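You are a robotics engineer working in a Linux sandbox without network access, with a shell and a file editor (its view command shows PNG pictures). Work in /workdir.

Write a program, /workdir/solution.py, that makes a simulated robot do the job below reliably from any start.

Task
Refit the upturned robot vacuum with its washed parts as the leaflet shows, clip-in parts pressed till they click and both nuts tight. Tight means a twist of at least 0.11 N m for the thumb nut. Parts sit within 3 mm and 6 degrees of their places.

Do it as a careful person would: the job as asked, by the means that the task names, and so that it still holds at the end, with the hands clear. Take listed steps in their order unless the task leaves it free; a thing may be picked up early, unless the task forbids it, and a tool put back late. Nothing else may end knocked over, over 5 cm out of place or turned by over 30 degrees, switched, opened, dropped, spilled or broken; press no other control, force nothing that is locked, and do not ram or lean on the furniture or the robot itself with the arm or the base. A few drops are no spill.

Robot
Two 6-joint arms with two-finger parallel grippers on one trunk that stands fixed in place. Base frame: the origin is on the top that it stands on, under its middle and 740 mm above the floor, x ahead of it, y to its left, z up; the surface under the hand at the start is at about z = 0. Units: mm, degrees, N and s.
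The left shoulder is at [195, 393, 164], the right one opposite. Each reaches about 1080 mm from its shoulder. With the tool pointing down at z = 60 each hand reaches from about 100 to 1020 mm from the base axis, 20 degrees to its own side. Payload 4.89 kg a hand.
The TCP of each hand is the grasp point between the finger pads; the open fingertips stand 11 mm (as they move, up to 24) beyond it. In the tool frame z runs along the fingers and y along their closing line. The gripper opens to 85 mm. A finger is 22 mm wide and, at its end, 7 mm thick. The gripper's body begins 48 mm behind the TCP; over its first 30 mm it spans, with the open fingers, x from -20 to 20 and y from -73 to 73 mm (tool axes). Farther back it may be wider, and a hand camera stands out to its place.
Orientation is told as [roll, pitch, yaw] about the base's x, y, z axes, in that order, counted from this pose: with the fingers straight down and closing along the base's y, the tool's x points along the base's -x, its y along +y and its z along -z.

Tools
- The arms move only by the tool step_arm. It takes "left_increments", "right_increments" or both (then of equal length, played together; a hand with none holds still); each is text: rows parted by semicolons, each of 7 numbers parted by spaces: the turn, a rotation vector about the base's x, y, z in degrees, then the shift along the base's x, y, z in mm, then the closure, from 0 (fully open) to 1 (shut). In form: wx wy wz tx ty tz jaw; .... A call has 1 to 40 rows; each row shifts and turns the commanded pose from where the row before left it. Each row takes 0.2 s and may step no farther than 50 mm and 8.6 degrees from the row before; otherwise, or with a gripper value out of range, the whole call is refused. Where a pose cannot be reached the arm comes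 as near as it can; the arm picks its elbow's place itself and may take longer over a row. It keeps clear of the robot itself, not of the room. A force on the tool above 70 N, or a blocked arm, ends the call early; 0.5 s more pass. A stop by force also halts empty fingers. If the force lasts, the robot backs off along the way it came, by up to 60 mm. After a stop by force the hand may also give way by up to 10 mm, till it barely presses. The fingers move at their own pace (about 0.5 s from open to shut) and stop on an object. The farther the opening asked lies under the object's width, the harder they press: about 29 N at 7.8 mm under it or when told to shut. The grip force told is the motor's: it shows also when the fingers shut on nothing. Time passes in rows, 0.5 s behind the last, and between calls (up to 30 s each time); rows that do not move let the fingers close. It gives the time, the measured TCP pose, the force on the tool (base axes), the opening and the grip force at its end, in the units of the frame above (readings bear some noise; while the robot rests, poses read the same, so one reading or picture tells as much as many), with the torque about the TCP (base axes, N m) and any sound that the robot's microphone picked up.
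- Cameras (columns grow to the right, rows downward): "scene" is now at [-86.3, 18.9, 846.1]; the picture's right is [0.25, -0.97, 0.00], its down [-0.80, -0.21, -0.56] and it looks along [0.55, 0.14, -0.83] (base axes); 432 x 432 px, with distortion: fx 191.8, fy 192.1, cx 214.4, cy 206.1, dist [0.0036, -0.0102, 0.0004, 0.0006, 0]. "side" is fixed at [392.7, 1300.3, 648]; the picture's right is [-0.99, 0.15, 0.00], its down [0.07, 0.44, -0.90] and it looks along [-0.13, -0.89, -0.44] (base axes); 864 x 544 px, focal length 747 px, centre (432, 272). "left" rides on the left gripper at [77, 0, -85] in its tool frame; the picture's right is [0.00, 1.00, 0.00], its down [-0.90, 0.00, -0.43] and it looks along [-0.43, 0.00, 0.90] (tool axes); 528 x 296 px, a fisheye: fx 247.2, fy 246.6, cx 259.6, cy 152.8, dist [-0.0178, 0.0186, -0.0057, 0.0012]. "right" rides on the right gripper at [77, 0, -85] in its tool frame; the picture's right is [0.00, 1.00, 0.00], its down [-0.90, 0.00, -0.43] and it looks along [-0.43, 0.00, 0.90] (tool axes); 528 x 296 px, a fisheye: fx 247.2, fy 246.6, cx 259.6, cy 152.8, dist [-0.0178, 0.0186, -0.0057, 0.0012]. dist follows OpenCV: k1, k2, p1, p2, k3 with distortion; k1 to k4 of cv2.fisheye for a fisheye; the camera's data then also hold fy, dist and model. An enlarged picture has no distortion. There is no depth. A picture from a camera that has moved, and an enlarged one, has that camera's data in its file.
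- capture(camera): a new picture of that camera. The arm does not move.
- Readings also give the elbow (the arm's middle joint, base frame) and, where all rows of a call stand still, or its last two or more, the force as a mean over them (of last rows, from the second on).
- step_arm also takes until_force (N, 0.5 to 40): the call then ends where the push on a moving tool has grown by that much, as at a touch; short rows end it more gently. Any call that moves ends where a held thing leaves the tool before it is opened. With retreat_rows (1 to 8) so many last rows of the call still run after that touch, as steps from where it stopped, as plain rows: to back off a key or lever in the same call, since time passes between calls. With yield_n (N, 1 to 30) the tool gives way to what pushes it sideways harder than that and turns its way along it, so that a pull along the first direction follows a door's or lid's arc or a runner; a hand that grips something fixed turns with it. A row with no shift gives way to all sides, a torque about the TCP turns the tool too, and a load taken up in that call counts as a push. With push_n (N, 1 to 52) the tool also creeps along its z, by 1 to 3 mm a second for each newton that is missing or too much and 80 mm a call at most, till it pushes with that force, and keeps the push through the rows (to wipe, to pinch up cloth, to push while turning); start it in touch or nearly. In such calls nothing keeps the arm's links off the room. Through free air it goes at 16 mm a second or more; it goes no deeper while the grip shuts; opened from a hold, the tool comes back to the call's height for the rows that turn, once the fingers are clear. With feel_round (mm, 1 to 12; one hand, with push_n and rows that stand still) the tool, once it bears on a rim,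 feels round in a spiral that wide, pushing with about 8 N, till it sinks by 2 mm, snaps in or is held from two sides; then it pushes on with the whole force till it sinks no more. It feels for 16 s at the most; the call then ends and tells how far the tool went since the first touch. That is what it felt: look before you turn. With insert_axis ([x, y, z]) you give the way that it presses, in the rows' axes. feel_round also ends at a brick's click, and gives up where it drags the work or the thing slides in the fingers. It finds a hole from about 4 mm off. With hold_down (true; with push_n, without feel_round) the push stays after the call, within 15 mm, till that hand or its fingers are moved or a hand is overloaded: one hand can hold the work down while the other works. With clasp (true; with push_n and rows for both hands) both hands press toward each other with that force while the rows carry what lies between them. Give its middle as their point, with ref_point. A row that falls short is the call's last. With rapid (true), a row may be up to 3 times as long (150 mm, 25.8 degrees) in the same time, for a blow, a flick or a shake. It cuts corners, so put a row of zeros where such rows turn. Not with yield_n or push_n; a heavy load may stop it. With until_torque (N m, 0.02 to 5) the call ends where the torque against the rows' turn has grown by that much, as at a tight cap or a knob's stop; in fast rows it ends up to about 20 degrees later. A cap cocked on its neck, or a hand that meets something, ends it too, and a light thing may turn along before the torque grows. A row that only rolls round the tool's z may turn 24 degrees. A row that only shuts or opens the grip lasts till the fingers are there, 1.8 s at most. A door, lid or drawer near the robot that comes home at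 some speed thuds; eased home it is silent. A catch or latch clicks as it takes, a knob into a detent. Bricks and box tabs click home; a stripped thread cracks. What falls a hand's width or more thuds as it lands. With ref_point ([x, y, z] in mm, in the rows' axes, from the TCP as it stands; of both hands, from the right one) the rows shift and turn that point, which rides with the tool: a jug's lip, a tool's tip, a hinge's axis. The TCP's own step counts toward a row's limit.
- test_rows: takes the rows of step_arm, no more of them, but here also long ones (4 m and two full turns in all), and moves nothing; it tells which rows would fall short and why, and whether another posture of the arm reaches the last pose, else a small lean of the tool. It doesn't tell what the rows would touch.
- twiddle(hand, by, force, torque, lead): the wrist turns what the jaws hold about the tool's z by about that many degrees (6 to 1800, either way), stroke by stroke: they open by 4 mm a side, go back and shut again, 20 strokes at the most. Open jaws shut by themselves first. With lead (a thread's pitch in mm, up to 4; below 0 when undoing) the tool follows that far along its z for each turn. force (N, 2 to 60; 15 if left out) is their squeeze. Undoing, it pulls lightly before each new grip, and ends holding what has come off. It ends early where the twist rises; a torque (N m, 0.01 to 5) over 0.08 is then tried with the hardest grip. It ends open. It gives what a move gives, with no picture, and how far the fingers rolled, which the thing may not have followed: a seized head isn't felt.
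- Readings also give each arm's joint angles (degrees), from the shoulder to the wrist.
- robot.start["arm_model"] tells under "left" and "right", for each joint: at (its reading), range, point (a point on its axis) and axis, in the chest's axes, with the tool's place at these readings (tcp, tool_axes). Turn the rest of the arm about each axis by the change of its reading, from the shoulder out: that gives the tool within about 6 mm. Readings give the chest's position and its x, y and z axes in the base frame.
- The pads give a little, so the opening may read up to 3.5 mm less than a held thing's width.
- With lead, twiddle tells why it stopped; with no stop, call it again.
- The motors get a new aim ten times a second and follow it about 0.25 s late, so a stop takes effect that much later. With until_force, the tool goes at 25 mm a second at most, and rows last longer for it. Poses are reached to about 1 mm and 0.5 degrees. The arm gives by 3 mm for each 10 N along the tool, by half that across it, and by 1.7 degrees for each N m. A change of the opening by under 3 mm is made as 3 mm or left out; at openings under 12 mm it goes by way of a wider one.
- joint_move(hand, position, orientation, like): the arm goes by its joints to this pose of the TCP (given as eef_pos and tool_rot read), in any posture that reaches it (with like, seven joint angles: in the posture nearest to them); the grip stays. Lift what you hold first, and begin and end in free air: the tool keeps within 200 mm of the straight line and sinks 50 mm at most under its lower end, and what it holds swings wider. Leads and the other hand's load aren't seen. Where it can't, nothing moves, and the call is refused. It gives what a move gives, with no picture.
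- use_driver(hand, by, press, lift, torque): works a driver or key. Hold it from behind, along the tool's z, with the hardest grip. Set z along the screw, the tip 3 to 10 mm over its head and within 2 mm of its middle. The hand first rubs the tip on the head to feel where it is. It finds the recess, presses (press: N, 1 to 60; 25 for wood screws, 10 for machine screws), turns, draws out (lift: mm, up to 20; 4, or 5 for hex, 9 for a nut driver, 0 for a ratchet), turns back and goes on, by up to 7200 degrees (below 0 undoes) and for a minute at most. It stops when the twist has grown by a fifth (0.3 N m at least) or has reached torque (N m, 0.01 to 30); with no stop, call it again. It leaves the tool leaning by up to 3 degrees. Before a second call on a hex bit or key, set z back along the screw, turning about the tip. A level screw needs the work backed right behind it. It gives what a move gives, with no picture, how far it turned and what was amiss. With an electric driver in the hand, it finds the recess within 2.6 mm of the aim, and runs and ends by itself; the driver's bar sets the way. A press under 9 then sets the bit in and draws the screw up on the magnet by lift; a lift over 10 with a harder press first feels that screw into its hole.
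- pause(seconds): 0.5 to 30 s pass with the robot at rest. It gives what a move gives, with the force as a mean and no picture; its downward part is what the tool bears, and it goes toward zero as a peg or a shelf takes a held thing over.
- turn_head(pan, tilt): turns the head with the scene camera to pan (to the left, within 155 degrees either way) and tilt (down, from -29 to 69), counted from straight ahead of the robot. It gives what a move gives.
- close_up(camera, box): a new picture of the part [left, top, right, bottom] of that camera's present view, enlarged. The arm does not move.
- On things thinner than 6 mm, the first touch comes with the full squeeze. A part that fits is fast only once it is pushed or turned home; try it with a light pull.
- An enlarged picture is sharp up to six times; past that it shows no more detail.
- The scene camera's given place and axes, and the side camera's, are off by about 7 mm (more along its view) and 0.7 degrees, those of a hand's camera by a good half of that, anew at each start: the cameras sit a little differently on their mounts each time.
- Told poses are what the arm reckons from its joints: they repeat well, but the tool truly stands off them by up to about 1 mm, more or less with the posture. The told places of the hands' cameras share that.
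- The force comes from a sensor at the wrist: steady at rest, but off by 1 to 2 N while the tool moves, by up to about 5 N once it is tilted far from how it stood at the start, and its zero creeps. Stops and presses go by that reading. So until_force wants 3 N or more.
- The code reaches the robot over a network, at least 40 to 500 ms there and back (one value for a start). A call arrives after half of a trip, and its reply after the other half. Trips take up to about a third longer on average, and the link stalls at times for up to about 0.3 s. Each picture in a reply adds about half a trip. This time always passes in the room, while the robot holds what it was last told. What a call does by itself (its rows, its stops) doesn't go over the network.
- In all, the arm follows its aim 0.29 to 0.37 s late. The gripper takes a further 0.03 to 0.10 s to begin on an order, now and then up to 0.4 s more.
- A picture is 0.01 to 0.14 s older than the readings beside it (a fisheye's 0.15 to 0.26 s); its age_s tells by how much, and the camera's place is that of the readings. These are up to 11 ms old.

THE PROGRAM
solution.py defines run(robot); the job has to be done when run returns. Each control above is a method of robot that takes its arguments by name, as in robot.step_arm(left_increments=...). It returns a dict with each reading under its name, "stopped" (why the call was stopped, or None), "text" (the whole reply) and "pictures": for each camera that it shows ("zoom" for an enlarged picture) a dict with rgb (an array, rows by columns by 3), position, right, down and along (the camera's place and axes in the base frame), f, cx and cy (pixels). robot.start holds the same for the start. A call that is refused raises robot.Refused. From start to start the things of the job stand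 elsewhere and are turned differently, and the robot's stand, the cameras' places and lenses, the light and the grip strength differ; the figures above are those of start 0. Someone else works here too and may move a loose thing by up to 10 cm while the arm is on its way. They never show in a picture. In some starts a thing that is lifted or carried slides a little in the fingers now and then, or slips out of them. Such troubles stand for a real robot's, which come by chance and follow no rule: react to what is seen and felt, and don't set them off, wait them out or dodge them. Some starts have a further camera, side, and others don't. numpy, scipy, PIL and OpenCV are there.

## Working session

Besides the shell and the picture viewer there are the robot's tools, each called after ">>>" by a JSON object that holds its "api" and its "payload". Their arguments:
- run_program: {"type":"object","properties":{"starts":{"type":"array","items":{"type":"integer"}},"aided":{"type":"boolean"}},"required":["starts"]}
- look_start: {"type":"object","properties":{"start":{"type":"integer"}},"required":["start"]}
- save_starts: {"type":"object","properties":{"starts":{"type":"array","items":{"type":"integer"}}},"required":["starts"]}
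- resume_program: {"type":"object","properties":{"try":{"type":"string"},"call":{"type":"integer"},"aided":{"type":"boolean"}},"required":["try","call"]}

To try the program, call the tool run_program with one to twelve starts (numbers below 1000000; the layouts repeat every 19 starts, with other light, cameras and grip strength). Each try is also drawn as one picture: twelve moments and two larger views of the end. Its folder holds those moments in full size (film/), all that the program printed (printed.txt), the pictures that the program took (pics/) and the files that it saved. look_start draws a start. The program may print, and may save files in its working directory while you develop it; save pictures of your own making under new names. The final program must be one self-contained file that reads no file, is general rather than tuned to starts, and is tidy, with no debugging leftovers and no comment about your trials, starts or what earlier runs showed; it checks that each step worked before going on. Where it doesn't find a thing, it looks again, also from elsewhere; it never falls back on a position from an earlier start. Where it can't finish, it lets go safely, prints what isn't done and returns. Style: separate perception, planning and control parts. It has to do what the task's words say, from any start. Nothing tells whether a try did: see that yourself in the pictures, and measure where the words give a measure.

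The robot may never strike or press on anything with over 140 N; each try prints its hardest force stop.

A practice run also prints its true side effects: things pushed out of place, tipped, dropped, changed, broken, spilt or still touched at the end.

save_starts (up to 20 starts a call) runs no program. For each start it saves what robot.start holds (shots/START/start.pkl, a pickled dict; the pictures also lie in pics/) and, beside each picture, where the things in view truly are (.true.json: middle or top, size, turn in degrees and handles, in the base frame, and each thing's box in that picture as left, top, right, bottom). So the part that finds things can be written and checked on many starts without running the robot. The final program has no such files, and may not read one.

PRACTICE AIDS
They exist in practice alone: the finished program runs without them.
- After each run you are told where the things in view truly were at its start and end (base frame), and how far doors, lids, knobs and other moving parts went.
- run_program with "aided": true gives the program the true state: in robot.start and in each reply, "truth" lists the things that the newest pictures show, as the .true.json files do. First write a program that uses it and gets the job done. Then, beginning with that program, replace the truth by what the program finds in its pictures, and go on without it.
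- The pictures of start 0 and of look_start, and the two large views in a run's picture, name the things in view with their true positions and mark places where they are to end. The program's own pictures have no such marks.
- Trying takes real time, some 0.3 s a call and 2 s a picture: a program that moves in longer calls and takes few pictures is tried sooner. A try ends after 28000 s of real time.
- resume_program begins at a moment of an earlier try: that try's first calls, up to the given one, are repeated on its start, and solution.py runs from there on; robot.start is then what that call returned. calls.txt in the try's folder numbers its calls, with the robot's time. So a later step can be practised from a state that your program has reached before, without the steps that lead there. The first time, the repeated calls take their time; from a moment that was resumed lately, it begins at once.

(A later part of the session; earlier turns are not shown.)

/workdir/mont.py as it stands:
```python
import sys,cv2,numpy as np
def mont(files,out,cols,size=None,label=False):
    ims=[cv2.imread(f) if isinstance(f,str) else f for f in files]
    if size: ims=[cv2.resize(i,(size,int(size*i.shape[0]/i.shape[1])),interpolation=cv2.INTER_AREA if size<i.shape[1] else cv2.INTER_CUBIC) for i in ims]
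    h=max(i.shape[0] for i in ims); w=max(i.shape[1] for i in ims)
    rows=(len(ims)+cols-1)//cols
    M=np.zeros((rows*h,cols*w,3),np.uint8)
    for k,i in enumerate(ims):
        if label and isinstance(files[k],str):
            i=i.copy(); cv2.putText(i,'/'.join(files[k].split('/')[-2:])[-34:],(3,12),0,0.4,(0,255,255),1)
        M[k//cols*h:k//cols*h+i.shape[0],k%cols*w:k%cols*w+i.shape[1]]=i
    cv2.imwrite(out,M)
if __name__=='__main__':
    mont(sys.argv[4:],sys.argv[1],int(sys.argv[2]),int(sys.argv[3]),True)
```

```bash
cd /workdir && cat src/60_job.py
```

```text
# ======================================================================================
# The job
# ======================================================================================

TOUCH, PRESS = 6, 38        # forces to feel for a seat and to press a clip home
TIGHT, PITCH = 0.16, 1.25   # a thumb nut's twist in N m, and its thread
NUDGES = ((0, 0), (0, 0), (0, 0.8), (0, -0.8), (0.8, 0), (-0.8, 0),     # of one aim at a seat after another
          (0.9, 0.9), (-0.9, -0.9), (0.9, -0.9), (-0.9, 0.9))
ATTEMPTS = 6


class Job:
    def __init__(self, robot):
        self.troubles = (Setback, robot.Refused)
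        self.crew = Crew(robot)
        self.scout = Scout(self.crew)
        self.turn_to_next()

    def turn_to_next(self):
        self.home = None        # where the present part lay on its tray
        self.leads = []         # where to look for it first
        self.failed = []        # the tool's poses in grips on it that failed
        self.resting = None     # its seat, while it may be in its guide
        self.clicks = 0         # heard before it went in
        self.scout.wary = False

    @property
    def hand(self):
        return self.crew.active

    @property
    def load(self):
        return self.hand.load

    def call(self, side):
        hand = self.crew.call(side)
        if hand.mount is None:
            self.scout.calibrate()
        return hand

    # ---- taking

    def reach_for(self, kind, pose):
        """The easiest grasp of the part that the hand reaches."""
        for grasp in grip_choices(kind, pose, self.failed):
            tool = grasp.tool
            way = self.hand.route(backed(tool, LOOKOUT)) + [tool, raised(tool, CLEAR - pose[2, 3])]
            if self.hand.can_go(way, grasp.touch.width + 10):
                return grasp
        return None

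    def drag_closer(self, kind, pose):
        """Draws a flat part out from beside the left arm's foot till it can be gripped."""
        hand = self.hand
        pose = max(symmetries(kind, pose), key=lambda p: p[:2, 0] @ (p[:2, 3] - FEET["left"]))
        distance = next((d for d in (25, 40, 58) if self.reach_for(kind, pose @ shift(d - 6))), 62)
        pull = shift(*distance * pose[:3, 0])
        for tool in dragging_choices(kind, pose):
            if hand.can_go(hand.route(raised(tool, 50)) + [raised(tool, -3), pull @ tool], 14):
                hand.opening = 14
                hand.travel(raised(tool, 50))
                if hand.feel([(raised(tool, 8), 5), (raised(tool, -6), 1)], 3):
                    hand.play([raised(hand.aim, -2.5)] * 2)
                    hand.slide(pull @ hand.aim)
                hand.rise(50, 15)
                return pull @ pose
        return pose

    def plan_take(self, kind, pose):
        for side in sides_by_ease(pose[:3, 3]):
            self.call(side)
            grasp = self.reach_for(kind, pose)
            if not grasp and kind is COVER and side == "right" and tilt(pose) < 4:
                grasp = self.reach_for(kind, self.drag_closer(kind, pose))
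            if grasp:
                return grasp
        raise Setback(f"no hand reaches the {kind.name}")

    def grip(self, kind, grasp):
        """Goes down round the part, shuts the fingers and lifts it a little, if they hold it."""
        hand, tool, width = self.hand, grasp.tool, grasp.touch.width
        hand.opening = width + 10
        hand.feel([(backed(tool, 55), 5), (backed(tool, 6), 5), (tool, 3), (tool, 1)], 5)
        if self.height_over(tool) < 3.5:
            hand.spread(width - (14 if kind.soft else 9))
            if hand.gripping and -(16 if kind.soft else 3) < hand.width - width < 2.5:
                hand.load = self.scout.check_grip(kind, grasp)
            if hand.load and not hand.feel([(backed(tool, 20), 5)], 12):
                return
            hand.load = None
            hand.spread(width + 10)
        self.failed.append(tool)
        self.scout.wary = True
        hand.go(backed(hand.aim, LOOKOUT - self.height_over(tool)), stride=15)

    def approach(self, kind, pose):
        """Looks at the part from over its grip. If it lies as was thought, grips it; else returns how it lies."""
        grasp = self.plan_take(kind, pose)
        hand, width = self.hand, grasp.touch.width
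        hand.opening = max(width + 12, 60)
        hand.travel(backed(grasp.tool, LOOKOUT))
        fit = self.scout.spot(kind, grasp.part)
        if fit is None:
            return None
        planned = grasp.part
        grasp.part = turned_like(kind, level(fit.pose) if tilt(fit.pose) < 4 else fit.pose, planned)
        if np.abs(difference(planned, grasp.part)).max() < 15:
            if self.home is None:
                upright = shift(*planned[:2, 3], TRAY) @ spin(Z, heading(planned))
                self.home = upright if tilt(planned) > 4 else grasp.part
            if hand.can_go([backed(grasp.tool, 55), grasp.tool], width + 10):
                self.grip(kind, grasp)
        return grasp.part

    def is_fit_to_place(self, load):
        """A part that had fallen over is first stood up, unless it cannot stand."""
        slant = load.kind.slant
        return load.touch is load.kind.grip or (slant and LEANS[0] - 5 < lean_of(invert(load.held)) < slant)

    def take(self, kind):
        pose = None
        for _ in range(10):
            if pose is None:
                pose = self.leads.pop(0) if self.leads else self.scout.rough_place(kind)
            failures = len(self.failed)
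            pose = self.approach(kind, pose)
            if self.load and not self.is_fit_to_place(self.load):
                self.put_back()
                pose = None
            if self.load:
                return
            if len(self.failed) > failures and len(self.failed) % 3 == 0:
                break
        raise Setback(f"the {kind.name} could not be gripped")

    # ---- placing

    def reach_with_load(self, goals):
        """The first of these poses of the load that the hand reaches."""
        load = self.load
        for goal in goals:
            way = self.hand.route(hovering(load.kind, goal, load.held)) + [goal @ invert(load.held)]
            if self.hand.can_go(way):
                return goal
        return None

    def line_up(self, seat):
        """Carries the load over its seat and looks at both. Returns the pose that it is to end in."""
        hand, load, scout = self.hand, self.load, self.scout
        for _ in range(3):
            goal = self.reach_with_load(seat_choices(load.kind, scout.vacuum @ shift(*seat), load.held))
            if goal is None:
                raise Setback(f"the {hand.side} hand does not reach the seat of the {load.kind.name}")
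            on_vacuum = invert(scout.vacuum) @ goal
            hand.travel(hovering(load.kind, goal, load.held))
            if scout.check_load(load).support < 0.55:
                raise Setback(f"the {load.kind.name} does not show in the fingers")
            if scout.anchor(seat, load).support > 0.55:
                return scout.vacuum @ on_vacuum
            scout.find_vacuum()
        raise Setback("the vacuum does not show below the hand")

    def height_over(self, tool):
        return self.hand.pose[2, 3] - tool[2, 3]

    def lower(self, goal):
        """Lowers the load into its seat, as far as the fingers can go. Tells whether it is in its guide."""
        hand, kind = self.hand, self.load.kind
        tool, depth = goal @ invert(self.load.held), kind.entry - goal[2, 3]
        above = raised(tool, depth + 6)
        if hand.feel([(above, 5), (above, 1), (above, 1)], TOUCH):
            return False
        hand.trim(0.4, 0.4)
        short = kind.floor + 0.7 - lowest_tip(tool, hand.width)
        end = short if short > 1 else -4
        legs = [(max(depth - 5, end), 1.5), (max(min(4, depth - 5), end), 3), (end, 1.5)]
        touched = hand.feel([(raised(tool, height), stride) for height, stride in legs], 3.5 if kind.soft else TOUCH)
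        if (kind.clips or kind is NUT) and touched and self.height_over(tool) > kind.guided:
            hand.feel_round()
        if kind.clips and kind is not GUARD and short <= 1 and self.height_over(tool) < kind.guided:
            hand.press(PRESS, self.height_over(tool) + 2)
        return hand.clicks > self.clicks or self.height_over(tool) < kind.guided

    def put_in(self, seat):
        hand, load = self.hand, self.load
        for nudge in NUDGES:
            self.resting, self.clicks = self.line_up(seat), hand.clicks
            if self.lower(shift(*nudge) @ self.resting):
                return
            self.resting = None
            hand.rise(15)
            if load.has_shifted:
                break
        raise Setback(f"the {load.kind.name} does not go in")

    def let_go(self, touch):
        self.hand.load = None
        self.hand.spread(touch.width + 6)
        self.hand.rise(30)

    def put_back(self):
        """Stands the load on its tray again, to be gripped afresh."""
        hand, load = self.hand, self.load
        self.scout.check_load(load)
        for goal in (tipped(load.shape, goal, load.held) for goal in seat_choices(load.kind, self.home, load.held)):
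            if self.load and self.reach_with_load([goal]) is not None:
                tool = goal @ invert(load.held)
                hand.travel(hovering(load.kind, goal, load.held))
                hand.feel([(raised(tool, 70), 5), (raised(tool, 12), 5), (raised(tool, -6), 1.5)], 3.5)
                if self.height_over(tool) < 20:
                    self.let_go(load.touch)
                    self.leads = [self.home]
                hand.retreat()

    # ---- making fast

    def hover_over(self, kind, touch, pose, height):
        """Brings the fingertips to that height over their place on a part. Returns the tool's pose there."""
        hand = self.hand
        for tool in (grasp.tool for grasp in tool_choices(kind, touch, pose)):
            if hand.can_go(hand.route(raised(tool, height)) + [tool], touch.width):
                hand.opening = touch.width
                hand.travel(raised(tool, height))
                return tool
        raise Setback(f"the {hand.side} hand does not reach the seat of the {kind.name}")

    def push_home(self, kind, force):
        """Pushes on a part in its guide with the fingertips. Returns how high it then stands over its seat."""
        hand = self.hand
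        tool = self.hover_over(kind, kind.push, self.resting, max(kind.guided + 10, 25))
        hand.feel([(raised(tool, 8), 4), (raised(tool, -6), 1.5)], min(force, TOUCH))
        if force > TOUCH and -4 < self.height_over(tool) < kind.guided + 3:
            hand.press(force, self.height_over(tool) + 4)
        height = self.height_over(tool)
        hand.rise(30)
        return height

    def tighten(self):
        """Screws down the nut that stands on its stud."""
        hand = self.hand
        if not self.load:
            height = self.push_home(NUT, TOUCH)
            if not -3 < height < NUT.guided + 1:
                self.resting = None
                raise Setback("the thumb nut is not on its stud")
            tool = self.hover_over(NUT, Touch(NUT.grip.tip, 0, 33), raised(self.resting, height), 30)
            hand.feel([(tool, 3)], TOUCH)
        hand.load, stopped = None, None
        for _ in range(6):
            if not stopped and lowest_tip(hand.pose, NUT.grip.width) > self.resting[2, 3] - 1:
                stopped = hand.twiddle(TIGHT, PITCH)
        self.let_go(NUT.grip)
        if "torque" not in (stopped or "") or abs(self.push_home(NUT, TOUCH)) > 2.5:
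            raise Setback("the thumb nut is not tight")

    def press_in(self, kind):
        """Presses a clip-in part till it clicks."""
        for force in (PRESS, 40, 40):
            if self.hand.clicks == self.clicks:
                self.push_home(kind, force)
        if self.hand.clicks == self.clicks:
            self.resting, self.leads = None, [self.resting]
            raise Setback(f"the {kind.name} does not click")

    def settle(self, kind):
        """Makes sure by touch and by sight that a part which only lies in its seat is home."""
        height = self.push_home(kind, 3.5 if kind.soft else TOUCH)
        if height > 2:
            height = self.push_home(kind, 20)
        self.hand.opening = 70
        self.hand.rise(30, 35)
        fit = self.scout.check_seat(kind, self.resting)
        felt = height < 2.5 and (fit.colour > 0.3 if kind.soft else height > -2.5)      # fingertips sink into foam
        if not felt or fit.support < 0.4 or np.abs(difference(self.resting, fit.pose)).max() > 3:
            self.resting, self.leads = None, [fit.pose] if fit.support > 0.6 else []
            raise Setback(f"the {kind.name} is not in its seat")

    def secure(self, kind):
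        if kind is NUT:
            return self.tighten()
        if self.load:
            self.let_go(self.load.touch)
        return self.press_in(kind) if kind.clips else self.settle(kind)

    # ---- the whole

    def recover(self):
        """Lifts the hand clear after a setback, and frees it of its load."""
        hand, scout = self.hand, self.scout
        scout.wary = True
        if self.load and not hand.gripping:
            over_vacuum = np.linalg.norm(hand.pose[:2, 3] - scout.vacuum[:2, 3]) < 150
            below = shift(*hand.pose[:2, 3], TOP if over_vacuum else TRAY) @ spin(Z, heading(self.home))
            just_lifted = np.linalg.norm(hand.pose[:2, 3] - self.home[:2, 3]) < 100
            self.leads = [self.home, below] if just_lifted else [below, self.home]
            hand.load, self.resting, scout.overviews = None, None, {}
        if not self.load:
            hand.spread(hand.width + 8)
        if self.failed and not self.leads:
            self.leads = [self.home]
        hand.retreat()
        if self.load:
            self.resting = None
            self.put_back()

    def persist(self, step, *arguments):
        trouble = None
        for _ in range(ATTEMPTS):
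            try:
                if trouble:
                    self.recover()
                return step(*arguments)
            except self.troubles as setback:
                trouble = setback
        raise Setback(trouble)

    def begin(self):
        self.scout.survey("left")
        self.crew.call("right")
        self.scout.survey("right")
        self.scout.find_vacuum()
        self.call("right")

    def fit(self, kind, seat):
        """Takes up the work on a part from where it stands."""
        if self.resting is None:
            if not self.load:
                self.take(kind)
            self.put_in(seat)
        self.secure(kind)
        self.scout.fitted.append((kind, seat))
        self.turn_to_next()

    def withdraw(self):
        """Sets down what is still held, and takes the hand clear."""
        hand = self.hand
        if self.load:
            hand.feel([(raised(hand.aim, self.load.hang - hand.aim[2, 3] - 5), 4)], 3.5)
            self.let_go(self.load.touch)
        hand.retreat()
        hand.travel(Crew.READY[hand.side])


def run(robot):
    job = Job(robot)
    try:
        job.persist(job.begin)
        for kind, seat in LEAFLET:
            job.persist(job.fit, kind, seat)
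    except Setback as trouble:
        undone = ", ".join(kind.name for kind, _ in LEAFLET[len(job.scout.fitted):])
        print(f"Stopped because {trouble}. Not fitted: {undone}.")
    try:
        if job.load:
            job.persist(job.recover)
        job.persist(job.withdraw)
    except Setback as trouble:
        print(f"The hands are not clear: {trouble}.")
```

```bash
cd /workdir && cat src/40_planning.py src/50_control.py
```

```text
# ======================================================================================
# Planning
# ======================================================================================

DOWN = spin(Y, 180)     # the tool with its fingers straight down, closing along y
CLEAR = 112.0           # fingers and parts travel with their lowest point this high
LOOKOUT = 72.0          # a part is looked at from this high over its grip
LEANS = (-25, 40)       # how far the tool may lean, close over a tray
FEET = {"left": np.array([60, 420]), "right": np.array([60, -420])}     # where the arms stand


def tool_pose(position, yaw=0.0, lean=0.0):
    """A lean tips the wrist away from the camera's side."""
    return shift(*position) @ spin(Z, yaw) @ spin(Y, lean) @ DOWN


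def tool_yaw(pose):
    return np.degrees(np.arctan2(-pose[0, 1], pose[1, 1]))


def lean_of(pose):
    return np.degrees(np.arctan2(pose[2, 0], -pose[2, 2]))


def excess_lean(pose):
    return lean_of(pose) - np.clip(lean_of(pose), *LEANS)


def backed(tool, distance):
    """The tool drawn up, square to its closing line."""
    return shift(*distance * unit(Z - tool[2, 1] * tool[:3, 1])) @ tool


@dataclass
class Grasp:
    touch: Touch
    part: np.ndarray
    hold: np.ndarray    # the tool's pose in the part's frame

    @property
    def tool(self):
        return self.part @ self.hold


def touching(touch, turn=0.0, lean=0.0):
    """The tool's pose, in a part's frame, that puts the fingertips at their place."""
    corner = 11 * abs(np.sin(np.radians(lean)))
    return tool_pose(touch.tip + corner * Z, touch.turn + turn, lean) @ shift(z=-fingertip(touch.width))


def symmetries(kind, pose):
    """The poses in which the part looks as it does in this one."""
    return [pose @ spin(Z, turn) for turn in np.arange(0, 360, kind.period or 30)]


def awkwardness(tool):
    """Grows with the tool's lean and as the camera swings away from the robot's side."""
    lean = np.degrees(np.arccos(np.clip(-tool[2, 2], -1, 1)))
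    return lean + 0.05 * abs(tool_yaw(tool)) + 10 * (abs(tool_yaw(tool)) > 110)


def distinct(grasps):
    return list({tuple(np.round(grasp.tool, 2).ravel()): grasp for grasp in grasps}.values())


def tool_choices(kind, touch, pose):
    """Ways to put the fingertips at their place on a part, the easiest first."""
    grasps = [Grasp(touch, part, touching(touch, flip, lean))
              for part in symmetries(kind, pose) for flip in (0, 180) for lean in kind.leans]
    return sorted(distinct(grasps), key=lambda grasp: awkwardness(grasp.tool))


def clamping_choices(kind, pose):
    """Grasps that close along the line round which a part fell, at various leans."""
    if not kind.period:
        pose = pose @ spin(Z, np.degrees(np.arctan2(pose[2, 1], pose[2, 0])))
    grasps = []
    for touch, part, flip in product(kind.clamps, symmetries(kind, pose), (0, 180)):
        square = tool_pose(touch.tip, touch.turn + flip)
        lean = lean_of(part @ square)
        if abs((part @ square)[2, 1]) < 0.5:
            grasps += [Grasp(touch, part, square @ spin(Y, other - lean) @ shift(z=6 - fingertip(touch.width)))
                       for other in {np.clip(lean, *LEANS), *LEANS, 0} if abs(other - lean) < abs(lean) + 20]
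    return distinct(grasps)


def grip_choices(kind, pose, failed):
    """Grasps of a loose part, the easiest first; those like the tool's failed poses come later."""
    def cost(grasp):
        likeness = [(invert(tool) @ grasp.tool).diagonal()[:2] for tool in failed
                    if np.linalg.norm(tool[:3, 3] - grasp.tool[:3, 3]) < 30]
        return awkwardness(grasp.tool) + sum(30 * (x > 0.99) + 20 * y ** 2 for x, y in likeness)

    def righting(grasp):
        """Grows with the lean that stands the part up, most where that puts the camera under the tool."""
        lean = lean_of(grasp.hold)
        return 2 * abs(lean) + 200 * (lean < -55) + 100 * abs(grasp.tool[2, 1])

    if kind.clamps and tilt(pose) > 20:
        return sorted(clamping_choices(kind, pose), key=lambda grasp: cost(grasp) + righting(grasp))
    return sorted(tool_choices(kind, kind.grip, pose), key=cost)


def seat_choices(kind, seat, held):
    """Poses of a held part at its seat, the easiest first; held is its pose in the tool's frame."""
    if kind.period:
        choices = symmetries(kind, seat)
    else:
        choices = [seat @ spin(Z, turn - tool_yaw(invert(held))) for turn in kind.turns]
    return sorted(choices, key=lambda pose: awkwardness(pose @ invert(held)))


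def tipped(shape, goal, held):
    """The goal tipped as far as spares the tool too great a lean. Let go, the part drops back onto its foot.

    For a part that was gripped upside down, the tool has to lean nearly flat.
    """
    tool = goal @ invert(held)
    tip = excess_lean(tool)
    tip -= np.clip(tip - 45, 0, 35)
    return shift(*shape.footing(goal)) @ shape.resting(tool @ spin(Y, -tip) @ held)


def dragging_choices(kind, pose):
    """Tool poses that put the fingertips on top of a flat part, the easiest first."""
    point = carry(pose, np.array([8, 0, kind.push.tip[2]]))
    return [touching(Touch(point + offset * Y, yaw, 14), 0, lean)
            for offset in (0, -15) for lean in (15, 30) for yaw in (-45, -30, -60, 0)]


def turned_like(kind, pose, other):
    """Of the poses in which the part looks the same, the one turned most like the other pose."""
    gap = heading(invert(pose) @ other)
    return pose @ spin(Z, gap - wrap(gap, kind.period) if kind.period else gap)


def centred(tool, grasp):
    """Where a part ends up when fingers shut on it: in their middle and square to them."""
    slack = (invert(tool) @ grasp.tool)[:3, 3]
    return tool @ shift(slack[0], 0, slack[2]) @ invert(grasp.hold)


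def hovering(kind, goal, held):
    """The tool's pose from which the camera sees a held part and its seat."""
    tool = goal @ invert(held)
    return shift(*20 * unit(-tool[:3, 0] * [1, 1, 0])) @ raised(tool, max(CLEAR, kind.entry + 40) - goal[2, 3])


def lowest_tip(tool, opening):
    return carry(tool, np.array(grid((-11, 11), (0,), fingertip(opening))))[:, 2].min()


def sides_by_ease(point):
    """Both sides; the right one comes first unless only the left hand gets there upright."""
    upright = {side: 255 < np.linalg.norm(point[:2] - foot) < 870 for side, foot in FEET.items()}
    return ("left", "right") if upright["left"] and not upright["right"] else ("right", "left")


def straight(start, goal, stride, swing, middle_yaw):
    """Poses on the way to the goal; the tool's yaw stays within half a turn of the middle yaw."""
    yaws = [middle_yaw + wrap(tool_yaw(pose) - middle_yaw) for pose in (start, goal)]
    first, last = (stepped(pose, np.r_[0, 0, 0, 0, 0, -yaw]) for pose, yaw in zip((start, goal), yaws))
    change = difference(first, last)
    turn = np.hypot(yaws[1] - yaws[0], np.linalg.norm(change[3:]))
    count = int(np.ceil(max(np.linalg.norm(change[:3]) / stride, turn / swing, 1)))
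    return [stepped(stepped(first, t * change), np.r_[0, 0, 0, 0, 0, yaws[0] + t * (yaws[1] - yaws[0])])
            for t in np.arange(1, count + 1) / count]


def over_and_down(start, goal, hang):
    """Corners of a way that crosses above everything; hang is how far things reach below the TCP."""
    height = CLEAR + hang
    if np.linalg.norm(goal[:2, 3] - start[:2, 3]) < 8 and np.abs(difference(start, goal)[3:]).max() < 8:
        return [goal]
    up, over = (raised(pose, max(0.0, height - pose[2, 3])) for pose in (start, goal))
    return [pose for pose, low in ((up, start), (over, goal)) if low[2, 3] < height] + [goal]


def tool_by_joints(model, chest, joints):
    """The tool's pose for these joint angles."""
    pose = np.eye(4)
    for angle, at, point, axis in zip(joints, model["at"], model["point"], model["axis"]):
        pose = pose @ shift(*point) @ spin(np.array(axis), angle - at) @ invert(shift(*point))
    tool = shift(*model["tcp"])
    tool[:3, :3] = Rotation.from_matrix(np.array(model["tool_axes"]).T).as_matrix()
    return shift(*chest) @ pose @ tool
# ======================================================================================
# Control
# ======================================================================================

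WIDEST = 85.0


class Setback(Exception):
    """Something did not go as planned; the step may be tried again."""


class Hand:
    """One arm with its gripper and its camera."""

    def __init__(self, robot, side):
        self.robot, self.side, self.reply = robot, side, robot.start
        self.aim, self.opening = self.pose, WIDEST      # what the arm and the fingers were last told
        self.middle_yaw = 45 if side == "right" else -45
        self.model, self.chest = robot.start["arm_model"][side], robot.start["chest position"]
        self.lens = robot.start["pictures"][side]
        self.socket = invert(self.pose) @ camera_pose(self.lens)
        self.mount = None           # the camera's error on its socket, once measured
        self.load, self.clicks = None, 0

    def reading(self, name):
        return self.reply[f"{self.side}_{name}"]

    @property
    def pose(self):
        roll, pitch, yaw = self.reading("tool_rot")
        return shift(*self.reading("eef_pos")) @ spin(Z, yaw) @ spin(Y, pitch) @ spin(X, roll) @ DOWN

    @property
    def width(self):
        return self.reading("grip_width")

    @property
    def gripping(self):
        return self.reading("grip_force") > 1.5 and self.width > 2.5

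    @property
    def hang(self):
        """How far the load reaches below the TCP. Empty fingers allow for a part astray on the vacuum."""
        return self.load.hang if self.load else 55.0

    @property
    def pinch(self):
        """The tool's frame, moved out to where the fingertips hold a part."""
        return self.pose @ shift(z=fingertip(self.width) - 5)

    def _way(self, corners, stride, swing):
        poses = [self.aim]
        for corner in corners:
            poses += straight(poses[-1], corner, stride, swing, self.middle_yaw)
        return poses[1:]

    def _rows(self, poses, opening):
        aim, rows, closure = self.aim, [], np.clip(1 - opening / WIDEST, 0, 1)
        for pose in poses:
            step = np.round(difference(aim, pose), 1)
            aim = stepped(aim, step)
            rows.append(" ".join(f"{v:.1f}" for v in (*step[3:], *step[:3])) + f" {closure:.3f}")
        return {f"{self.side}_increments": "; ".join(rows)}, aim

    def _hear(self, reply):
        self.reply = reply
        self.clicks += any(sound in reply.get("heard", "") for sound in ("snap", "click"))
        stopped = reply["stopped"] or ("out of reach" if "hand out of reach" in reply["text"] else None)
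        if stopped:
            self.aim = self.pose
        return stopped

    def play(self, poses, **options):
        """Goes through the poses, one in each row. Returns why it was stopped, if it was."""
        false_alarms = 0
        while poses:
            rows, aim = self._rows(poses[:40], self.opening)
            reply = self.robot.step_arm(**rows, **options)
            self.aim = aim
            stopped = self._hear(reply)
            if self.load and not self.gripping:
                raise Setback(f"the {self.load.kind.name} slipped out of the fingers")
            if not stopped:
                poses = poses[40:]
            elif "left the tool" in stopped and false_alarms < 5:
                false_alarms += 1
                row = min(int(re.search(r"row (\d+)", stopped + " row 1").group(1)), len(poses) - 1)
                poses = self._way([poses[row]], 10, 4) + poses[row + 1:]
            else:
                return stopped
        return None

    def can_go(self, corners, opening=None):
        rows, _ = self._rows(self._way(corners, 1000, 45), self.opening if opening is None else opening)
        return "fall short" not in self.robot.test_rows(**rows)["text"]

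    def go(self, *corners, stride=35):
        """Moves through free air and comes to rest."""
        way = self._way(corners, stride, 8)
        stopped = self.play(way + way[-1:] * 2)
        if stopped or np.linalg.norm(self.reading("wrist_force")) > 15:
            raise Setback(f"the {self.side} hand was stopped on its way")
        if np.abs(difference(self.pose, corners[-1])).max() > 12:
            raise Setback(f"the {self.side} hand fell short of its goal")
        self.trim(0.8, 0.4)

    def trim(self, distance, angle):
        """Takes out what the tool stands off its aim by more than this."""
        goal = self.aim
        for _ in range(2):
            error = difference(self.aim, self.pose)
            error *= np.abs(error) > np.repeat([distance, angle], 3)
            if error.any():
                self.aim = stepped(self.aim, error)
                self.play(self._way([goal], 10, 4) + [goal])

    def rise(self, height, stride=8):
        self.go(raised(self.aim, height), stride=stride)

    def retreat(self):
        """Rises to the travelling height from wherever the tool has come to stand."""
        for _ in range(3):
            self.aim = self.pose
            gap = CLEAR + self.hang - self.aim[2, 3]
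            if gap > 2:
                way = self._way([raised(self.aim, gap)], 12, 8)
                self.play(way + way[-1:] * 2)
        self.aim = self.pose

    def slide(self, goal):
        """Moves slowly, in touch with something."""
        self.play(self._way([goal], 5, 8))

    def route(self, goal):
        return over_and_down(self.aim, goal, self.hang)

    def travel(self, goal):
        self.go(*self.route(goal))

    def feel(self, legs, force):
        """Moves on by legs of (goal, stride) till the push has grown by the force. Tells whether it did."""
        poses = [self.aim]
        for goal, stride in legs:
            poses += straight(poses[-1], goal, stride, 3, self.middle_yaw)
        stopped = self.play(poses[1:], until_force=force)
        if stopped:
            here = self.pose[:3, 3]
            nearest = min(poses, key=lambda pose: np.linalg.norm(pose[:3, 3] - here))
            along = unit(poses[-1][:3, 3] - poses[0][:3, 3])
            self.aim = shift(*along * ((here - nearest[:3, 3]) @ along)) @ nearest
        return stopped is not None

    def press(self, force, way):
        """Presses straight down, over this way and the arm's give at the most."""
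        return self.feel([(raised(self.aim, -way - 0.5 * force), 1)], force)

    def feel_round(self):
        """Circles on a rim, pressing lightly, till what is held sinks in."""
        self.play([self.aim] * 2, push_n=8, feel_round=2.5, insert_axis=[0, 0, -1])
        self.aim = self.pose

    def twiddle(self, torque, lead):
        """Screws on what lies between the fingers, for a while. Returns why it was stopped, if it was."""
        stopped = self._hear(self.robot.twiddle(hand=self.side, by=1800, force=15, torque=torque, lead=lead))
        self.aim, self.opening = self.pose, self.width
        return stopped

    def spread(self, opening):
        self.opening = opening
        self.play([self.aim] * 2)

    def swing(self, joints):
        """Goes to a posture along a straight line of joint angles."""
        now = np.array(self.reading("joint angles"))
        poses = [tool_by_joints(self.model, self.chest, now + t * (joints - now)) for t in np.linspace(0, 1, 31)]
        offset = difference(poses[0], self.aim)
        self.play(self._way([stepped(pose, offset) for pose in poses[1:]], 45, 8))
        self.aim = self.pose

    def gaze(self, point, distance, yaw, lean):
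        """The tool's pose from which the camera sees the point clear of the fingers."""
        tool = tool_pose(ORIGIN, yaw, lean)
        return shift(*(point - carry(tool @ self.socket, distance * unit(Z - 0.12 * Y)))) @ tool

    def look(self, point, span):
        """An enlarged picture of what lies within the span round the point."""
        x, y, z = carry(invert(self.pose @ self.socket), point)
        distance, lens = np.linalg.norm([x, y, z]), self.lens
        middle = (lens["cx"], lens["cy"]) + lens["f"] * np.arctan2(np.hypot(x, y), z) * unit(np.array([x, y]))
        half = max(44, lens["f"] * np.arctan2(span, distance))
        limit = np.array(lens["rgb"].shape[1::-1]) - 1
        box = np.r_[np.clip(middle - half, 0, limit - 88), np.clip(middle + half, 88, limit)]
        picture = self.robot.close_up(camera=self.side, box=[int(v) for v in box])["pictures"]["zoom"]
        mount = np.zeros(6) if self.mount is None else self.mount
        return View(picture, mount, distance, [(hand_shape(self.width), self.pose)])


class Crew:
    """Both hands. One works at a time while the other is folded away over the trunk."""

    READY = {"left": tool_pose((400, 450, 330)), "right": tool_pose((400, -450, 330))}
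    READY_JOINTS = np.array([-28, -25, 0, 112, 87, 90, -28])
    AWAY_JOINTS = np.array([75, -45, 0, 90, 45, 90, 0])

    def __init__(self, robot):
        self.hands = {side: Hand(robot, side) for side in ("left", "right")}
        self.active, self.away = self.hands["left"], None

    def call(self, side):
        """The hand of that side, with the other one out of its way."""
        hand, other = self.hands[side], self.active
        if hand is not other:
            other.travel(self.READY[other.side])
            other.swing(self.AWAY_JOINTS)
            if hand is self.away:
                hand.swing(self.READY_JOINTS)
            self.active, self.away = hand, other
        return hand
```

```bash
cd /workdir && cat t_cup.py; cat dbg.py; cat hooks.py; cat dev.py; ls runs | tail -20; ls shots | head -50
```

```text
from dbg import *
from multiprocessing import Pool
def new():
    shape = Shape().box(0, 0, 44, 104, 0, 36.8).rim(0, 0, 36.8, 38.4, 98.4)
    shape.box(0, 0, 38, 6, 35.4, 53.6, foot=0)
    return shape.paint((-0.8,-0.13,0.11), grid((-10, 10), (-40, -20, 20, 40), 36.8)).paint((-0.05,-0.1,0.08), grid((-12,0,12),(0,),53.6))
def job(run):
    out=[]; seen=set()
    truth=None
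    for n,r,v in notes(run,'gripped dust cup'): truth=r['pose'][:2,3]; break
    if run.endswith('028_start12'): truth=np.array([505,-150])
    for n,r,v in notes(run,'rough dust cup'):
        if r['file'] in seen or n>21 and run.endswith('028_start12'): continue
        seen.add(r['file']); side='left' if v.eye[1]>50 else 'right'
        line=run[5:]+' '+side
        for sh in (CUP.shape,new()):
            fits=search(v,sh,180,ZONES[side],200)
            t=[f.quality for f in fits if np.linalg.norm(f.pose[:2,3]-truth)<15]; o=[f.quality for f in fits if np.linalg.norm(f.pose[:2,3]-truth)>=15]
            line+='  | true %.2f false %.2f'%(max(t,default=0),max(o,default=0))
        out.append(line)
    return out
if __name__=='__main__':
    with Pool(6) as p:
        for o in p.map(job,sorted(glob.glob('runs/020_start*')+glob.glob('runs/028_start*'))): print('\n'.join(o))
import cv2,numpy as np,pickle,json
from core import *
from mont import mont
np.set_printoptions(precision=2,suppress=True,linewidth=170)
def overlay(view,items,label=''):
    im=np.ascontiguousarray((255*(view.image[...,::-1]/255.)**.75).astype(np.uint8))
    for shape,pose in items:
        t=Trace(view,shape,pose,.8); seen=invert(view.camera)@pose
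        if not len(t.points): continue
        ok=(np.abs(t.misfit(seen))<.35+.6/t.scale)&(t.weights>.05)
        for u,o in zip(view.pixels(carry(seen,t.points)),ok): cv2.circle(im,tuple(int(a*16) for a in u),18,(0,255,0) if o else (255,0,255),-1,cv2.LINE_AA,4)
    cv2.putText(im,label,(3,14),0,.5,(0,255,255),1)
    return im
def xyz(p): return np.r_[p[:3,3],heading(p),tilt(p)].round(2)
def picfile(f):
    j=json.load(open(f+'.json')); j['rgb']=cv2.imread(f+'.png')[...,::-1]; return j

import glob,re,os
def notes(run, pattern=''):
    """yields (number, record, view) of the notes of a run whose label holds the pattern"""
    calls=[l.split() for l in open(run+'/calls.txt')]
    zooms=[int(c[0]) for c in calls if c[-1]=='close_up']
    files=sorted(glob.glob(run+'/pics/*_zoom.png'),key=lambda f:int(os.path.basename(f).split('_')[0]))
    for f in sorted(glob.glob(run+'/n???.pkl')):
        r=pickle.load(open(f,'rb'))
        if not re.search(pattern,r['label']): continue
        k=zooms.index(r['pic'])
        if k>=len(files): continue
        p=picfile(files[k][:-4])
        side,width,tool=r['hand']
        v=View(p,np.zeros(6),p['f']/r['scale'],[(hand_shape(width),tool)]); v.camera=r['camera']
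        r['file']=files[k]
        yield int(f[-7:-4]),r,v
hook(Scout, "find_vacuum", lambda s, r: note("vacuum", r))
hook(Scout, "calibrate")
hook(Scout, "survey", before=lambda s, side, *a: print("  survey", side, a, "#%d" % SPY[0].count))
hook(Scout, "remembered", lambda s, r, kind: note("rough " + kind.name, r))
hook(Scout, "rough_place")
hook(Scout, "spot", lambda s, r, kind, pose: note(("spot " if r else "MISSED ") + kind.name, r or (SEARCHED[0] if SEARCHED else None)))
hook(Scout, "anchor", lambda s, r, *a: note("anchor", r))
def _grip(s, r, kind, grasp):
    fit = LAST[-1]; expected = centred(s.hand.pose, grasp)
    note(("gripped " if r else "NOT GRIPPED ") + kind.name, fit)
    print("   width", s.hand.width, "grip", s.hand.reading("grip_force"), "vs expected", difference(invert(s.hand.pose) @ expected, invert(s.hand.pose) @ fit.seen))
hook(Scout, "check_grip", _grip)
def _load(s, r, load):
    note("held " + load.kind.name, r)
    print("   slide", difference(load.gripped, invert(s.hand.pose) @ r.pose), "width", s.hand.width, "SLID" if np.abs(difference(load.gripped, load.held)).max() > 1 else "")
hook(Scout, "check_load", _load)
def _seat(s, r, kind, pose): note("seated " + kind.name, r); print("   off", difference(pose, r.pose))
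hook(Scout, "check_seat", _seat)
REF = [np.eye(4)]
def state(h): return "#%d" % SPY[0].count, difference(REF[0], h.pose).round(1), h.reading("wrist_force"), h.width
def _setref(s, goal): REF[0] = goal @ invert(s.load.held)
hook(Job, "lower", lambda s, r, goal: print("  lower ->", r), _setref)
def _gref(s, kind, grasp): REF[0] = grasp.tool; print("  grip by", s.hand.side, "yaw %.0f lean %.0f" % (tool_yaw(REF[0]), 180 - tilt(REF[0])), "#%d" % SPY[0].count)
hook(Job, "grip", lambda s, r, *a: s.load or print("  GRIP FAILED", *state(s.hand)), _gref)
hook(Hand, "feel", lambda s, r, legs, force: r and print("    feel", force, r, *state(s)))
hook(Hand, "feel_round", lambda s, r: print("    FEEL_ROUND", *state(s), s.reply["text"].split("\n")[-2:]))
hook(Hand, "twiddle", lambda s, r, *a: print("    twiddle", r, *state(s)))
hook(Job, "push_home", lambda s, r, *a: print("  pushed to %.1f" % r))
hook(Job, "drag_closer", lambda s, r, kind, pose: print("  DRAG", brief(pose), brief(r)))
hook(Job, "put_back", lambda s, r: snapshot("put back"), before=lambda s: print("  PUT BACK"))
for _n in ("take", "put_in", "secure", "line_up", "tighten", "begin"): hook(Job, _n)
hook(Job, "recover", before=lambda s: (print("  RECOVER", brief(s.hand.pose), "t=%.1f" % SPY[0].last["time"]), snapshot("trouble")))
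def _fit(s, kind, seat):
    print("==", kind.name, seat, "#%d" % SPY[0].count, "t=%.0f" % SPY[0].last["time"])
hook(Job, "fit", before=_fit)
_init = Job.__init__
def _newinit(s, robot): JOB.append(s); _init(s, robot)
Job.__init__ = _newinit
def _final(s):
    if s.load: return
    s.hand.opening = WIDEST
    view = s.scout.overlook(carry(s.scout.vacuum, TOP * Z), 300, 170)
    cv2.imwrite("final.jpg", view.image[..., ::-1].astype(np.uint8))
    print("END fitted", len(s.scout.fitted), "t=%.0f" % SPY[0].last["time"])
hook(Job, "withdraw", before=_final)
import pickle, traceback, functools, sys
np.set_printoptions(precision=2, suppress=True, linewidth=170)
_DEV = []; _print = print
def print(*a, **k):
    if not _DEV: _DEV.append(open("dev.txt", "w"))
    _print(*a, file=_DEV[0], flush=True)
    if a and str(a[0]).startswith(("Stopped", "The hands", "  SETBACK", "END", "Not")): _print(*[str(x)[:160] for x in a])
_N = [0]; JOB = []; SPY = []
def brief(p): return np.r_[p[:3, 3], heading(p)].round(1)
def note(label, fit):
    _N[0] += 1
    if fit is None or not hasattr(fit, "view"):
        print("  [-] %s nothing" % label); return
    view, shape, pose = fit.view, fit.shape, fit.seen
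    print("  [%d] %s %s tilt %.1f s%.2f n%.0f c%.2f" % (_N[0], label, brief(pose), tilt(pose), fit.support, fit.amount, fit.colour))
    im = np.ascontiguousarray((255 * (view.image[..., ::-1] / 255.) ** .75).astype(np.uint8))
    t = Trace(view, shape, pose, .8); seen = invert(view.camera) @ pose
    if len(t.points):
        ok = (np.abs(t.misfit(seen)) < .35 + .6 / t.scale) & (t.weights > .05)
        for u, o in zip(view.pixels(carry(seen, t.points)), ok):
            cv2.circle(im, tuple(int(a * 16) for a in u), 18, (0, 255, 0) if o else (255, 0, 255), -1, cv2.LINE_AA, 4)
    cv2.putText(im, "%d %s s%.2f c%.2f" % (_N[0], label, fit.support, fit.colour), (3, im.shape[0] - 8), 0, .55, (0, 255, 255), 1)
    cv2.imwrite("n%03d.jpg" % _N[0], im)
    pickle.dump(dict(label=label, pic=view.serial, camera=view.camera, scale=view.scale, pose=pose, hand=view.hand_state, support=fit.support,
                     fitted=len(JOB[0].scout.fitted), vacuum=JOB[0].scout.vacuum), open("n%03d.pkl" % _N[0], "wb"))
_refine = refine; LAST = []
def refine(view, shape, *a, **k):
    fit = _refine(view, shape, *a, **k); fit.view, fit.shape, fit.seen = view, shape, fit.pose; LAST[:] = LAST[-3:] + [fit]; return fit
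_search = search; SEARCHED = []
def search(*a, **k):
    SEARCHED[:] = _search(*a, **k); return list(SEARCHED)
_calibrate = calibrate
def calibrate(views, poses, shape):
    r = _calibrate(views, poses, shape); print("  mount", r[0].round(2), "vacuum", brief(r[1]), "strays", round(r[2], 2), "views", len(views)); return r
def hook(cls, name, after=None, before=None):
    f = getattr(cls, name)
    @functools.wraps(f)
    def g(self, *a, **k):
        if before: before(self, *a, **k)
        try: r = f(self, *a, **k)
        except Setback as e:
            if not hasattr(e, "told"): e.told = 1; print("  SETBACK in %s #%d: %s" % (name, SPY[0].count, e))
            raise
        if after: after(self, r, *a, **k)
        return r
    setattr(cls, name, g)
def _seen(self, v, *a): v.serial = self.robot.count; v.hand_state = (self.side, self.width, self.pose)
hook(Hand, "look", _seen)
def snapshot(label, hand=None):
    hand = hand or JOB[0].hand
    v = hand.look(carry(hand.pose, 100 * Z), 250); f = Fit(np.eye(4), 0, 0); f.view, f.shape, f.seen = v, NUT.shape, np.eye(4); note(label, f)
class Spy:
    def __init__(s, robot, start=None): s.robot, s.start, s.count, s.log = robot, start or robot.start, 0, open("log.txt", "w"); s.Refused = robot.Refused; SPY.append(s); s.last = s.start
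    def __getattr__(s, name):
        def call(**kw):
            r = getattr(s.robot, name)(**kw); s.count += 1
            side = JOB[0].hand.side if JOB else "right"; other = "left" if side == "right" else "right"
            text = " | ".join(l for l in r["text"].split("\n") if not l.startswith((other, "chest", "head ")))
            s.log.write("#%d %s %s\n   -> %s\n" % (s.count, name, {k: (v if len(str(v)) < 150 else "%d rows .. %s" % (v.count(";") + 1, v[-50:])) for k, v in kw.items()}, text)); s.log.flush()
            if "time" in r: s.last = r
            if r.get("stopped") and "as much as was asked" not in r["stopped"]: print("  STOPPED #%d" % s.count, r["stopped"])
            if r.get("heard"): print("  HEARD #%d" % s.count, r["heard"])
            return r
        return call
023_start7
024_start3
025_start20
027_start20
028_start1
028_start12
028_start3
028_start7
029_start38
029_start39
029_start40
029_start41
029_start42
029_start43
029_start44
029_start45
029_start46
029_start47
029_start48
029_start49
0
1
10
11
12
13
14
15
16
17
18
2
20
3
32
4
5
6
7
8
9
```

```bash
cd /workdir && d=$(ls -d runs/*start40 | tail -1); echo $d; head -c 7000 $d/dev.txt
```

```text
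runs/029_start40
  survey left () #0
  survey right () #5
  [1] vacuum [360.  148.1  -6.7  -0.1] tilt 1.0 s0.90 n545 c0.80
  mount [-0.24 -1.77 -8.26 -0.31  0.27 -0.04] vacuum [359.8 150.2   0.1  -0. ] strays 0.18 views 5
== battery pack (78, 0, 24) #26 t=64
  [2] rough battery pack [274.2 541.    4.3   2.5] tilt 0.1 s0.92 n110 c0.85
  [3] spot battery pack [272.5 540.5   4.5   2.6] tilt 0.0 s0.99 n85 c0.59
  grip by right yaw -87 lean 30 #34
  [4] gripped battery pack [ 272.   540.4    4.4 -177.5] tilt 0.2 s1.00 n35 c0.82
   width 5.9 grip 34.9 vs expected [ 0.13 -0.3   0.1   0.01  0.   -0.02]
  [5] held battery pack [ 437.5  129.9  111.5 -179.7] tilt 0.3 s1.00 n34 c0.54
   slide [-0.14 -0.36 -0.01  0.04 -0.03 -0.04] width 5.9 
  [6] anchor [359.6 150.1   0.1  -0. ] tilt 0.0 s0.98 n314 c0.80
    feel 6 True #45 [ 0.2  0.1  0.6 -0.1  0.1  0.3] [0.2, 0.5, 1.1] 5.9
  lower -> True
    feel 6 True #50 [ -0.2  12.5  -4.   -0.2 -46.4 173.7] [0.0, 0.7, 1.7] 14.8
  pushed to -0.0
  [7] seated battery pack [ 438.   150.4   24.1 -179.8] tilt 0.1 s0.90 n86 c0.33
   off [ 0.39  0.36 -0.01  0.12  0.05  0.18]
== battery cover (78, 0, 62.0) #53 t=123
  [8] rough battery cover [ 526.9 -101.6    4.2   86.7] tilt 0.0 s0.76 n36 c0.47
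  [9] spot battery cover [ 516.5 -101.1    3.3  177.6] tilt 0.0 s0.79 n62 c0.36
  [10] MISSED battery cover [ 498.5 -136.4    3.4  177.9] tilt 0.0 s0.76 n49 c0.34
  [11] rough battery cover [214.2 533.3   3.9   2.2] tilt 0.2 s0.60 n48 c0.63
  survey left ((array([55.,  0.,  0.]), 370),) #61
  [12] rough battery cover [238.4 376.5   4.3  92.7] tilt 0.0 s0.67 n54 c0.45
  survey right ((array([55.,  0.,  0.]), 370),) #66
  [13] rough battery cover [528.7 -97.2   4.3  84.5] tilt 0.0 s0.82 n26 c0.54
  [14] spot battery cover [ 515.4 -101.9    6.   177.7] tilt 0.1 s0.79 n61 c0.33
  [15] spot battery cover [ 498.4 -139.9    3.6   -1.8] tilt 0.0 s0.90 n57 c0.34
  [16] spot battery cover [524.8 -20.3   4.4  -2. ] tilt 0.0 s0.71 n21 c0.46
  [17] spot battery cover [ 520.1 -100.8    3.8  175.3] tilt 0.0 s0.70 n49 c0.43
  [18] spot battery cover [ 499.6 -108.     3.5  178.2] tilt 0.0 s0.84 n65 c0.29
  [19] spot battery cover [ 500.3 -140.7    3.   177.7] tilt 0.1 s0.86 n55 c0.29
  [20] spot battery cover [ 499.7 -148.5    3.6  177.5] tilt 0.0 s0.74 n58 c0.38
  grip by right yaw 87 lean 0 #98
  GRIP FAILED #102 [-0.3  0.  71.8  0.1 -0.   0.1] [-0.8, 0.7, 0.8] 58.1
  [21] spot battery cover [ 398.1 -243.6    4.3  178.1] tilt 0.0 s1.00 n14 c0.80
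  SETBACK in take #106: the battery cover could not be gripped
  RECOVER [ 499.6 -148.4  101.6   87.5] t=218.8
  [22] trouble [0. 0. 0. 0.] tilt 0.0 s0.00 n0 c1.00
== battery cover (78, 0, 62.0) #109 t=227
  [23] spot battery cover [ 496.6 -188.2   19.6  176.4] tilt 15.0 s0.93 n57 c0.33
  [24] spot battery cover [ 520.9 -100.     3.8   -2.4] tilt 0.0 s0.73 n51 c0.40
  [25] spot battery cover [ 498.4 -139.3    3.7  178.2] tilt 0.0 s0.92 n59 c0.32
  [26] spot battery cover [ 501.4 -127.4   13.   177.4] tilt 8.4 s0.83 n53 c0.32
  grip by right yaw -93 lean 8 #126
  GRIP FAILED #130 [-4.   0.2 71.8  0.1  0.2  0. ] [0.2, -0.1, 0.5] 58.1
  [27] MISSED battery cover [482.4 -95.7  20.9  88.5] tilt 33.7 s0.87 n26 c0.30
  [28] rough battery cover [238.4 376.5   4.3  92.7] tilt 0.0 s0.67 n54 c0.45
  survey left ((array([55.,  0.,  0.]), 370),) #134
  [29] rough battery cover [238.7 375.8   4.2  92.7] tilt 0.1 s0.71 n57 c0.44
  survey right ((array([55.,  0.,  0.]), 370),) #139
  [30] rough battery cover [529.5 -97.2   4.3  83.8] tilt 0.0 s0.70 n22 c0.51
  [31] spot battery cover [ 513.4 -100.7   11.3  179.3] tilt 9.2 s0.89 n55 c0.33
  [32] spot battery cover [502.6 -80.9   4.2  87.6] tilt 0.0 s0.83 n39 c0.50
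  [33] spot battery cover [ 514.8 -119.7    3.4  177.7] tilt 0.1 s0.76 n53 c0.38
  [34] spot battery cover [ 501.5 -153.7   14.    -3.3] tilt 10.5 s0.93 n65 c0.39
  [35] spot battery cover [ 502.1 -138.2    4.2  177.5] tilt 0.1 s0.94 n73 c0.32
  SETBACK in take #164: the battery cover could not be gripped
  RECOVER [ 499.9 -158.5  112.1  -93.1] t=411.7
  [36] trouble [0. 0. 0. 0.] tilt 0.0 s0.00 n0 c1.00
== battery cover (78, 0, 62.0) #167 t=420
  [37] spot battery cover [ 500.1 -150.2    4.9  177.3] tilt 0.0 s0.84 n54 c0.39
  grip by right yaw -93 lean 15 #172
  GRIP FAILED #176 [ 0.6 -0.3 71.8 -0.1  0.1  0. ] [0.1, -1.0, -0.2] 58.1
  SETBACK in take #176: the battery cover could not be gripped
  RECOVER [ 500.5 -156.   105.1   87.3] t=447.3
  [38] trouble [0. 0. 0. 0.] tilt 0.0 s0.00 n0 c1.00
== battery cover (78, 0, 62.0) #179 t=452
  [39] spot battery cover [ 517.3 -146.1    4.7  176.1] tilt 0.0 s0.72 n50 c0.44
  [40] spot battery cover [ 518.9 -147.9    4.7  177.2] tilt 0.0 s0.76 n42 c0.47
  grip by right yaw -93 lean 30 #188
    feel 5 True #189 [ 0.7  0.3 21.6  0.3  0.4 -0.3] [0.1, -0.8, 2.1] 57.4
  GRIP FAILED #191 [ 0.4  0.2 72.6  0.3  0.1  0.1] [0.6, -0.4, -0.4] 57.4
  [41] spot battery cover [ 500.7 -125.5   10.   178.4] tilt 13.1 s0.84 n59 c0.38
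  [42] spot battery cover [504.7 -38.2   4.3  86.6] tilt 0.0 s0.86 n16 c0.80
  [43] MISSED battery cover [500.  -31.6  24.6  86.5] tilt 29.8 s0.50 n39 c0.49
  [44] rough battery cover [238.7 375.8   4.2  92.7] tilt 0.1 s0.71 n57 c0.44
  survey left ((array([55.,  0.,  0.]), 370),) #203
  [45] rough battery cover [238.7 376.1   4.2  92.7] tilt 0.1 s0.67 n54 c0.45
  survey right ((array([55.,  0.,  0.]), 370),) #208
  [46] rough battery cover [529.8 -97.6   4.3  83.3] tilt 0.0 s0.82 n25 c0.55
  [47] spot battery cover [516.8 -98.1   3.2 177.9] tilt 0.0 s0.79 n62 c0.46
  [48] spot battery cover [ 499.5 -154.3    4.4   -2. ] tilt 0.0 s0.82 n57 c0.38
  [49] spot battery cover [ 501.6 -125.6   12.7  177.6] tilt 6.2 s0.88 n61 c0.30
  [50] spot battery cover [ 500.5 -140.4    5.6  176.6] tilt 6.0 s0.89 n62 c0.33
  grip by right yaw 87 lean 21 #226
  GRIP FAILED #231 [ 1.8 -0.  71.5 -0.2  0.2 -0.2] [0.2, 0.6, 0.7] 58.1
  [51] spot battery cover [ 500.1 -142.2    4.1  177.2] tilt 0.0 s0.94 n52 c0.32
  grip by right yaw 87 lean 30 #235
  GRIP FAILED #239 [-0.   0.1 72.2 -0.3 -0.2 -0.1] [1.0, 1.1, 0.3] 58.1
  SETBACK in take #239: the battery cover could not be gripped
  RECOVER [ 500.6 -131.4  105.2  -93. ] t=622.0
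  [52] trouble [0. 0. 0. 0.] tilt 0.0 s0.00 n0 c1.00
== battery cover (78, 0, 62.0) #242 t=627
  [53] spot battery cover [ 496.5 -185.6   14.5  175.7] tilt 11.8 s0.90 n36 c0.45
  [54] spot battery cover [ 499.4 -149.5    5.    -3. ] tilt 0.0 s0.80 n51 c0.38
  [55] spot battery cover [ 497.1 -186.5   21.2  176.8] tilt 26.8 s0.91 n43 c0.39
  [56] spot battery cover [ 499.2 -149.3    4.5  177. ] tilt 0.0 s0.80 n51 c0.42
  [57] spot battery cover [ 499.5 -150.2    4.9  177. ] tilt 0.0 s0.83 n53 c0.37
  grip by right yaw -93 lean 15 #263
  GRIP FAILED #267 [ 0.1  0.4 71.8 -0.4  0.  -0.1] [-0.5, 0.2, 0.6] 58.1
  [58] spot battery cover [ 500.7 -139.     3.2   -2.5] tilt 0.1 s0.94 n73 c0.27
  grip by right yaw 87 lean 0 #272
  GRIP FAILED #276 [-0.2 -0.1 71.5  0.2  0.1  0.1] [-0.3, 0.4, 0.4] 58.1
  [59] spo
```

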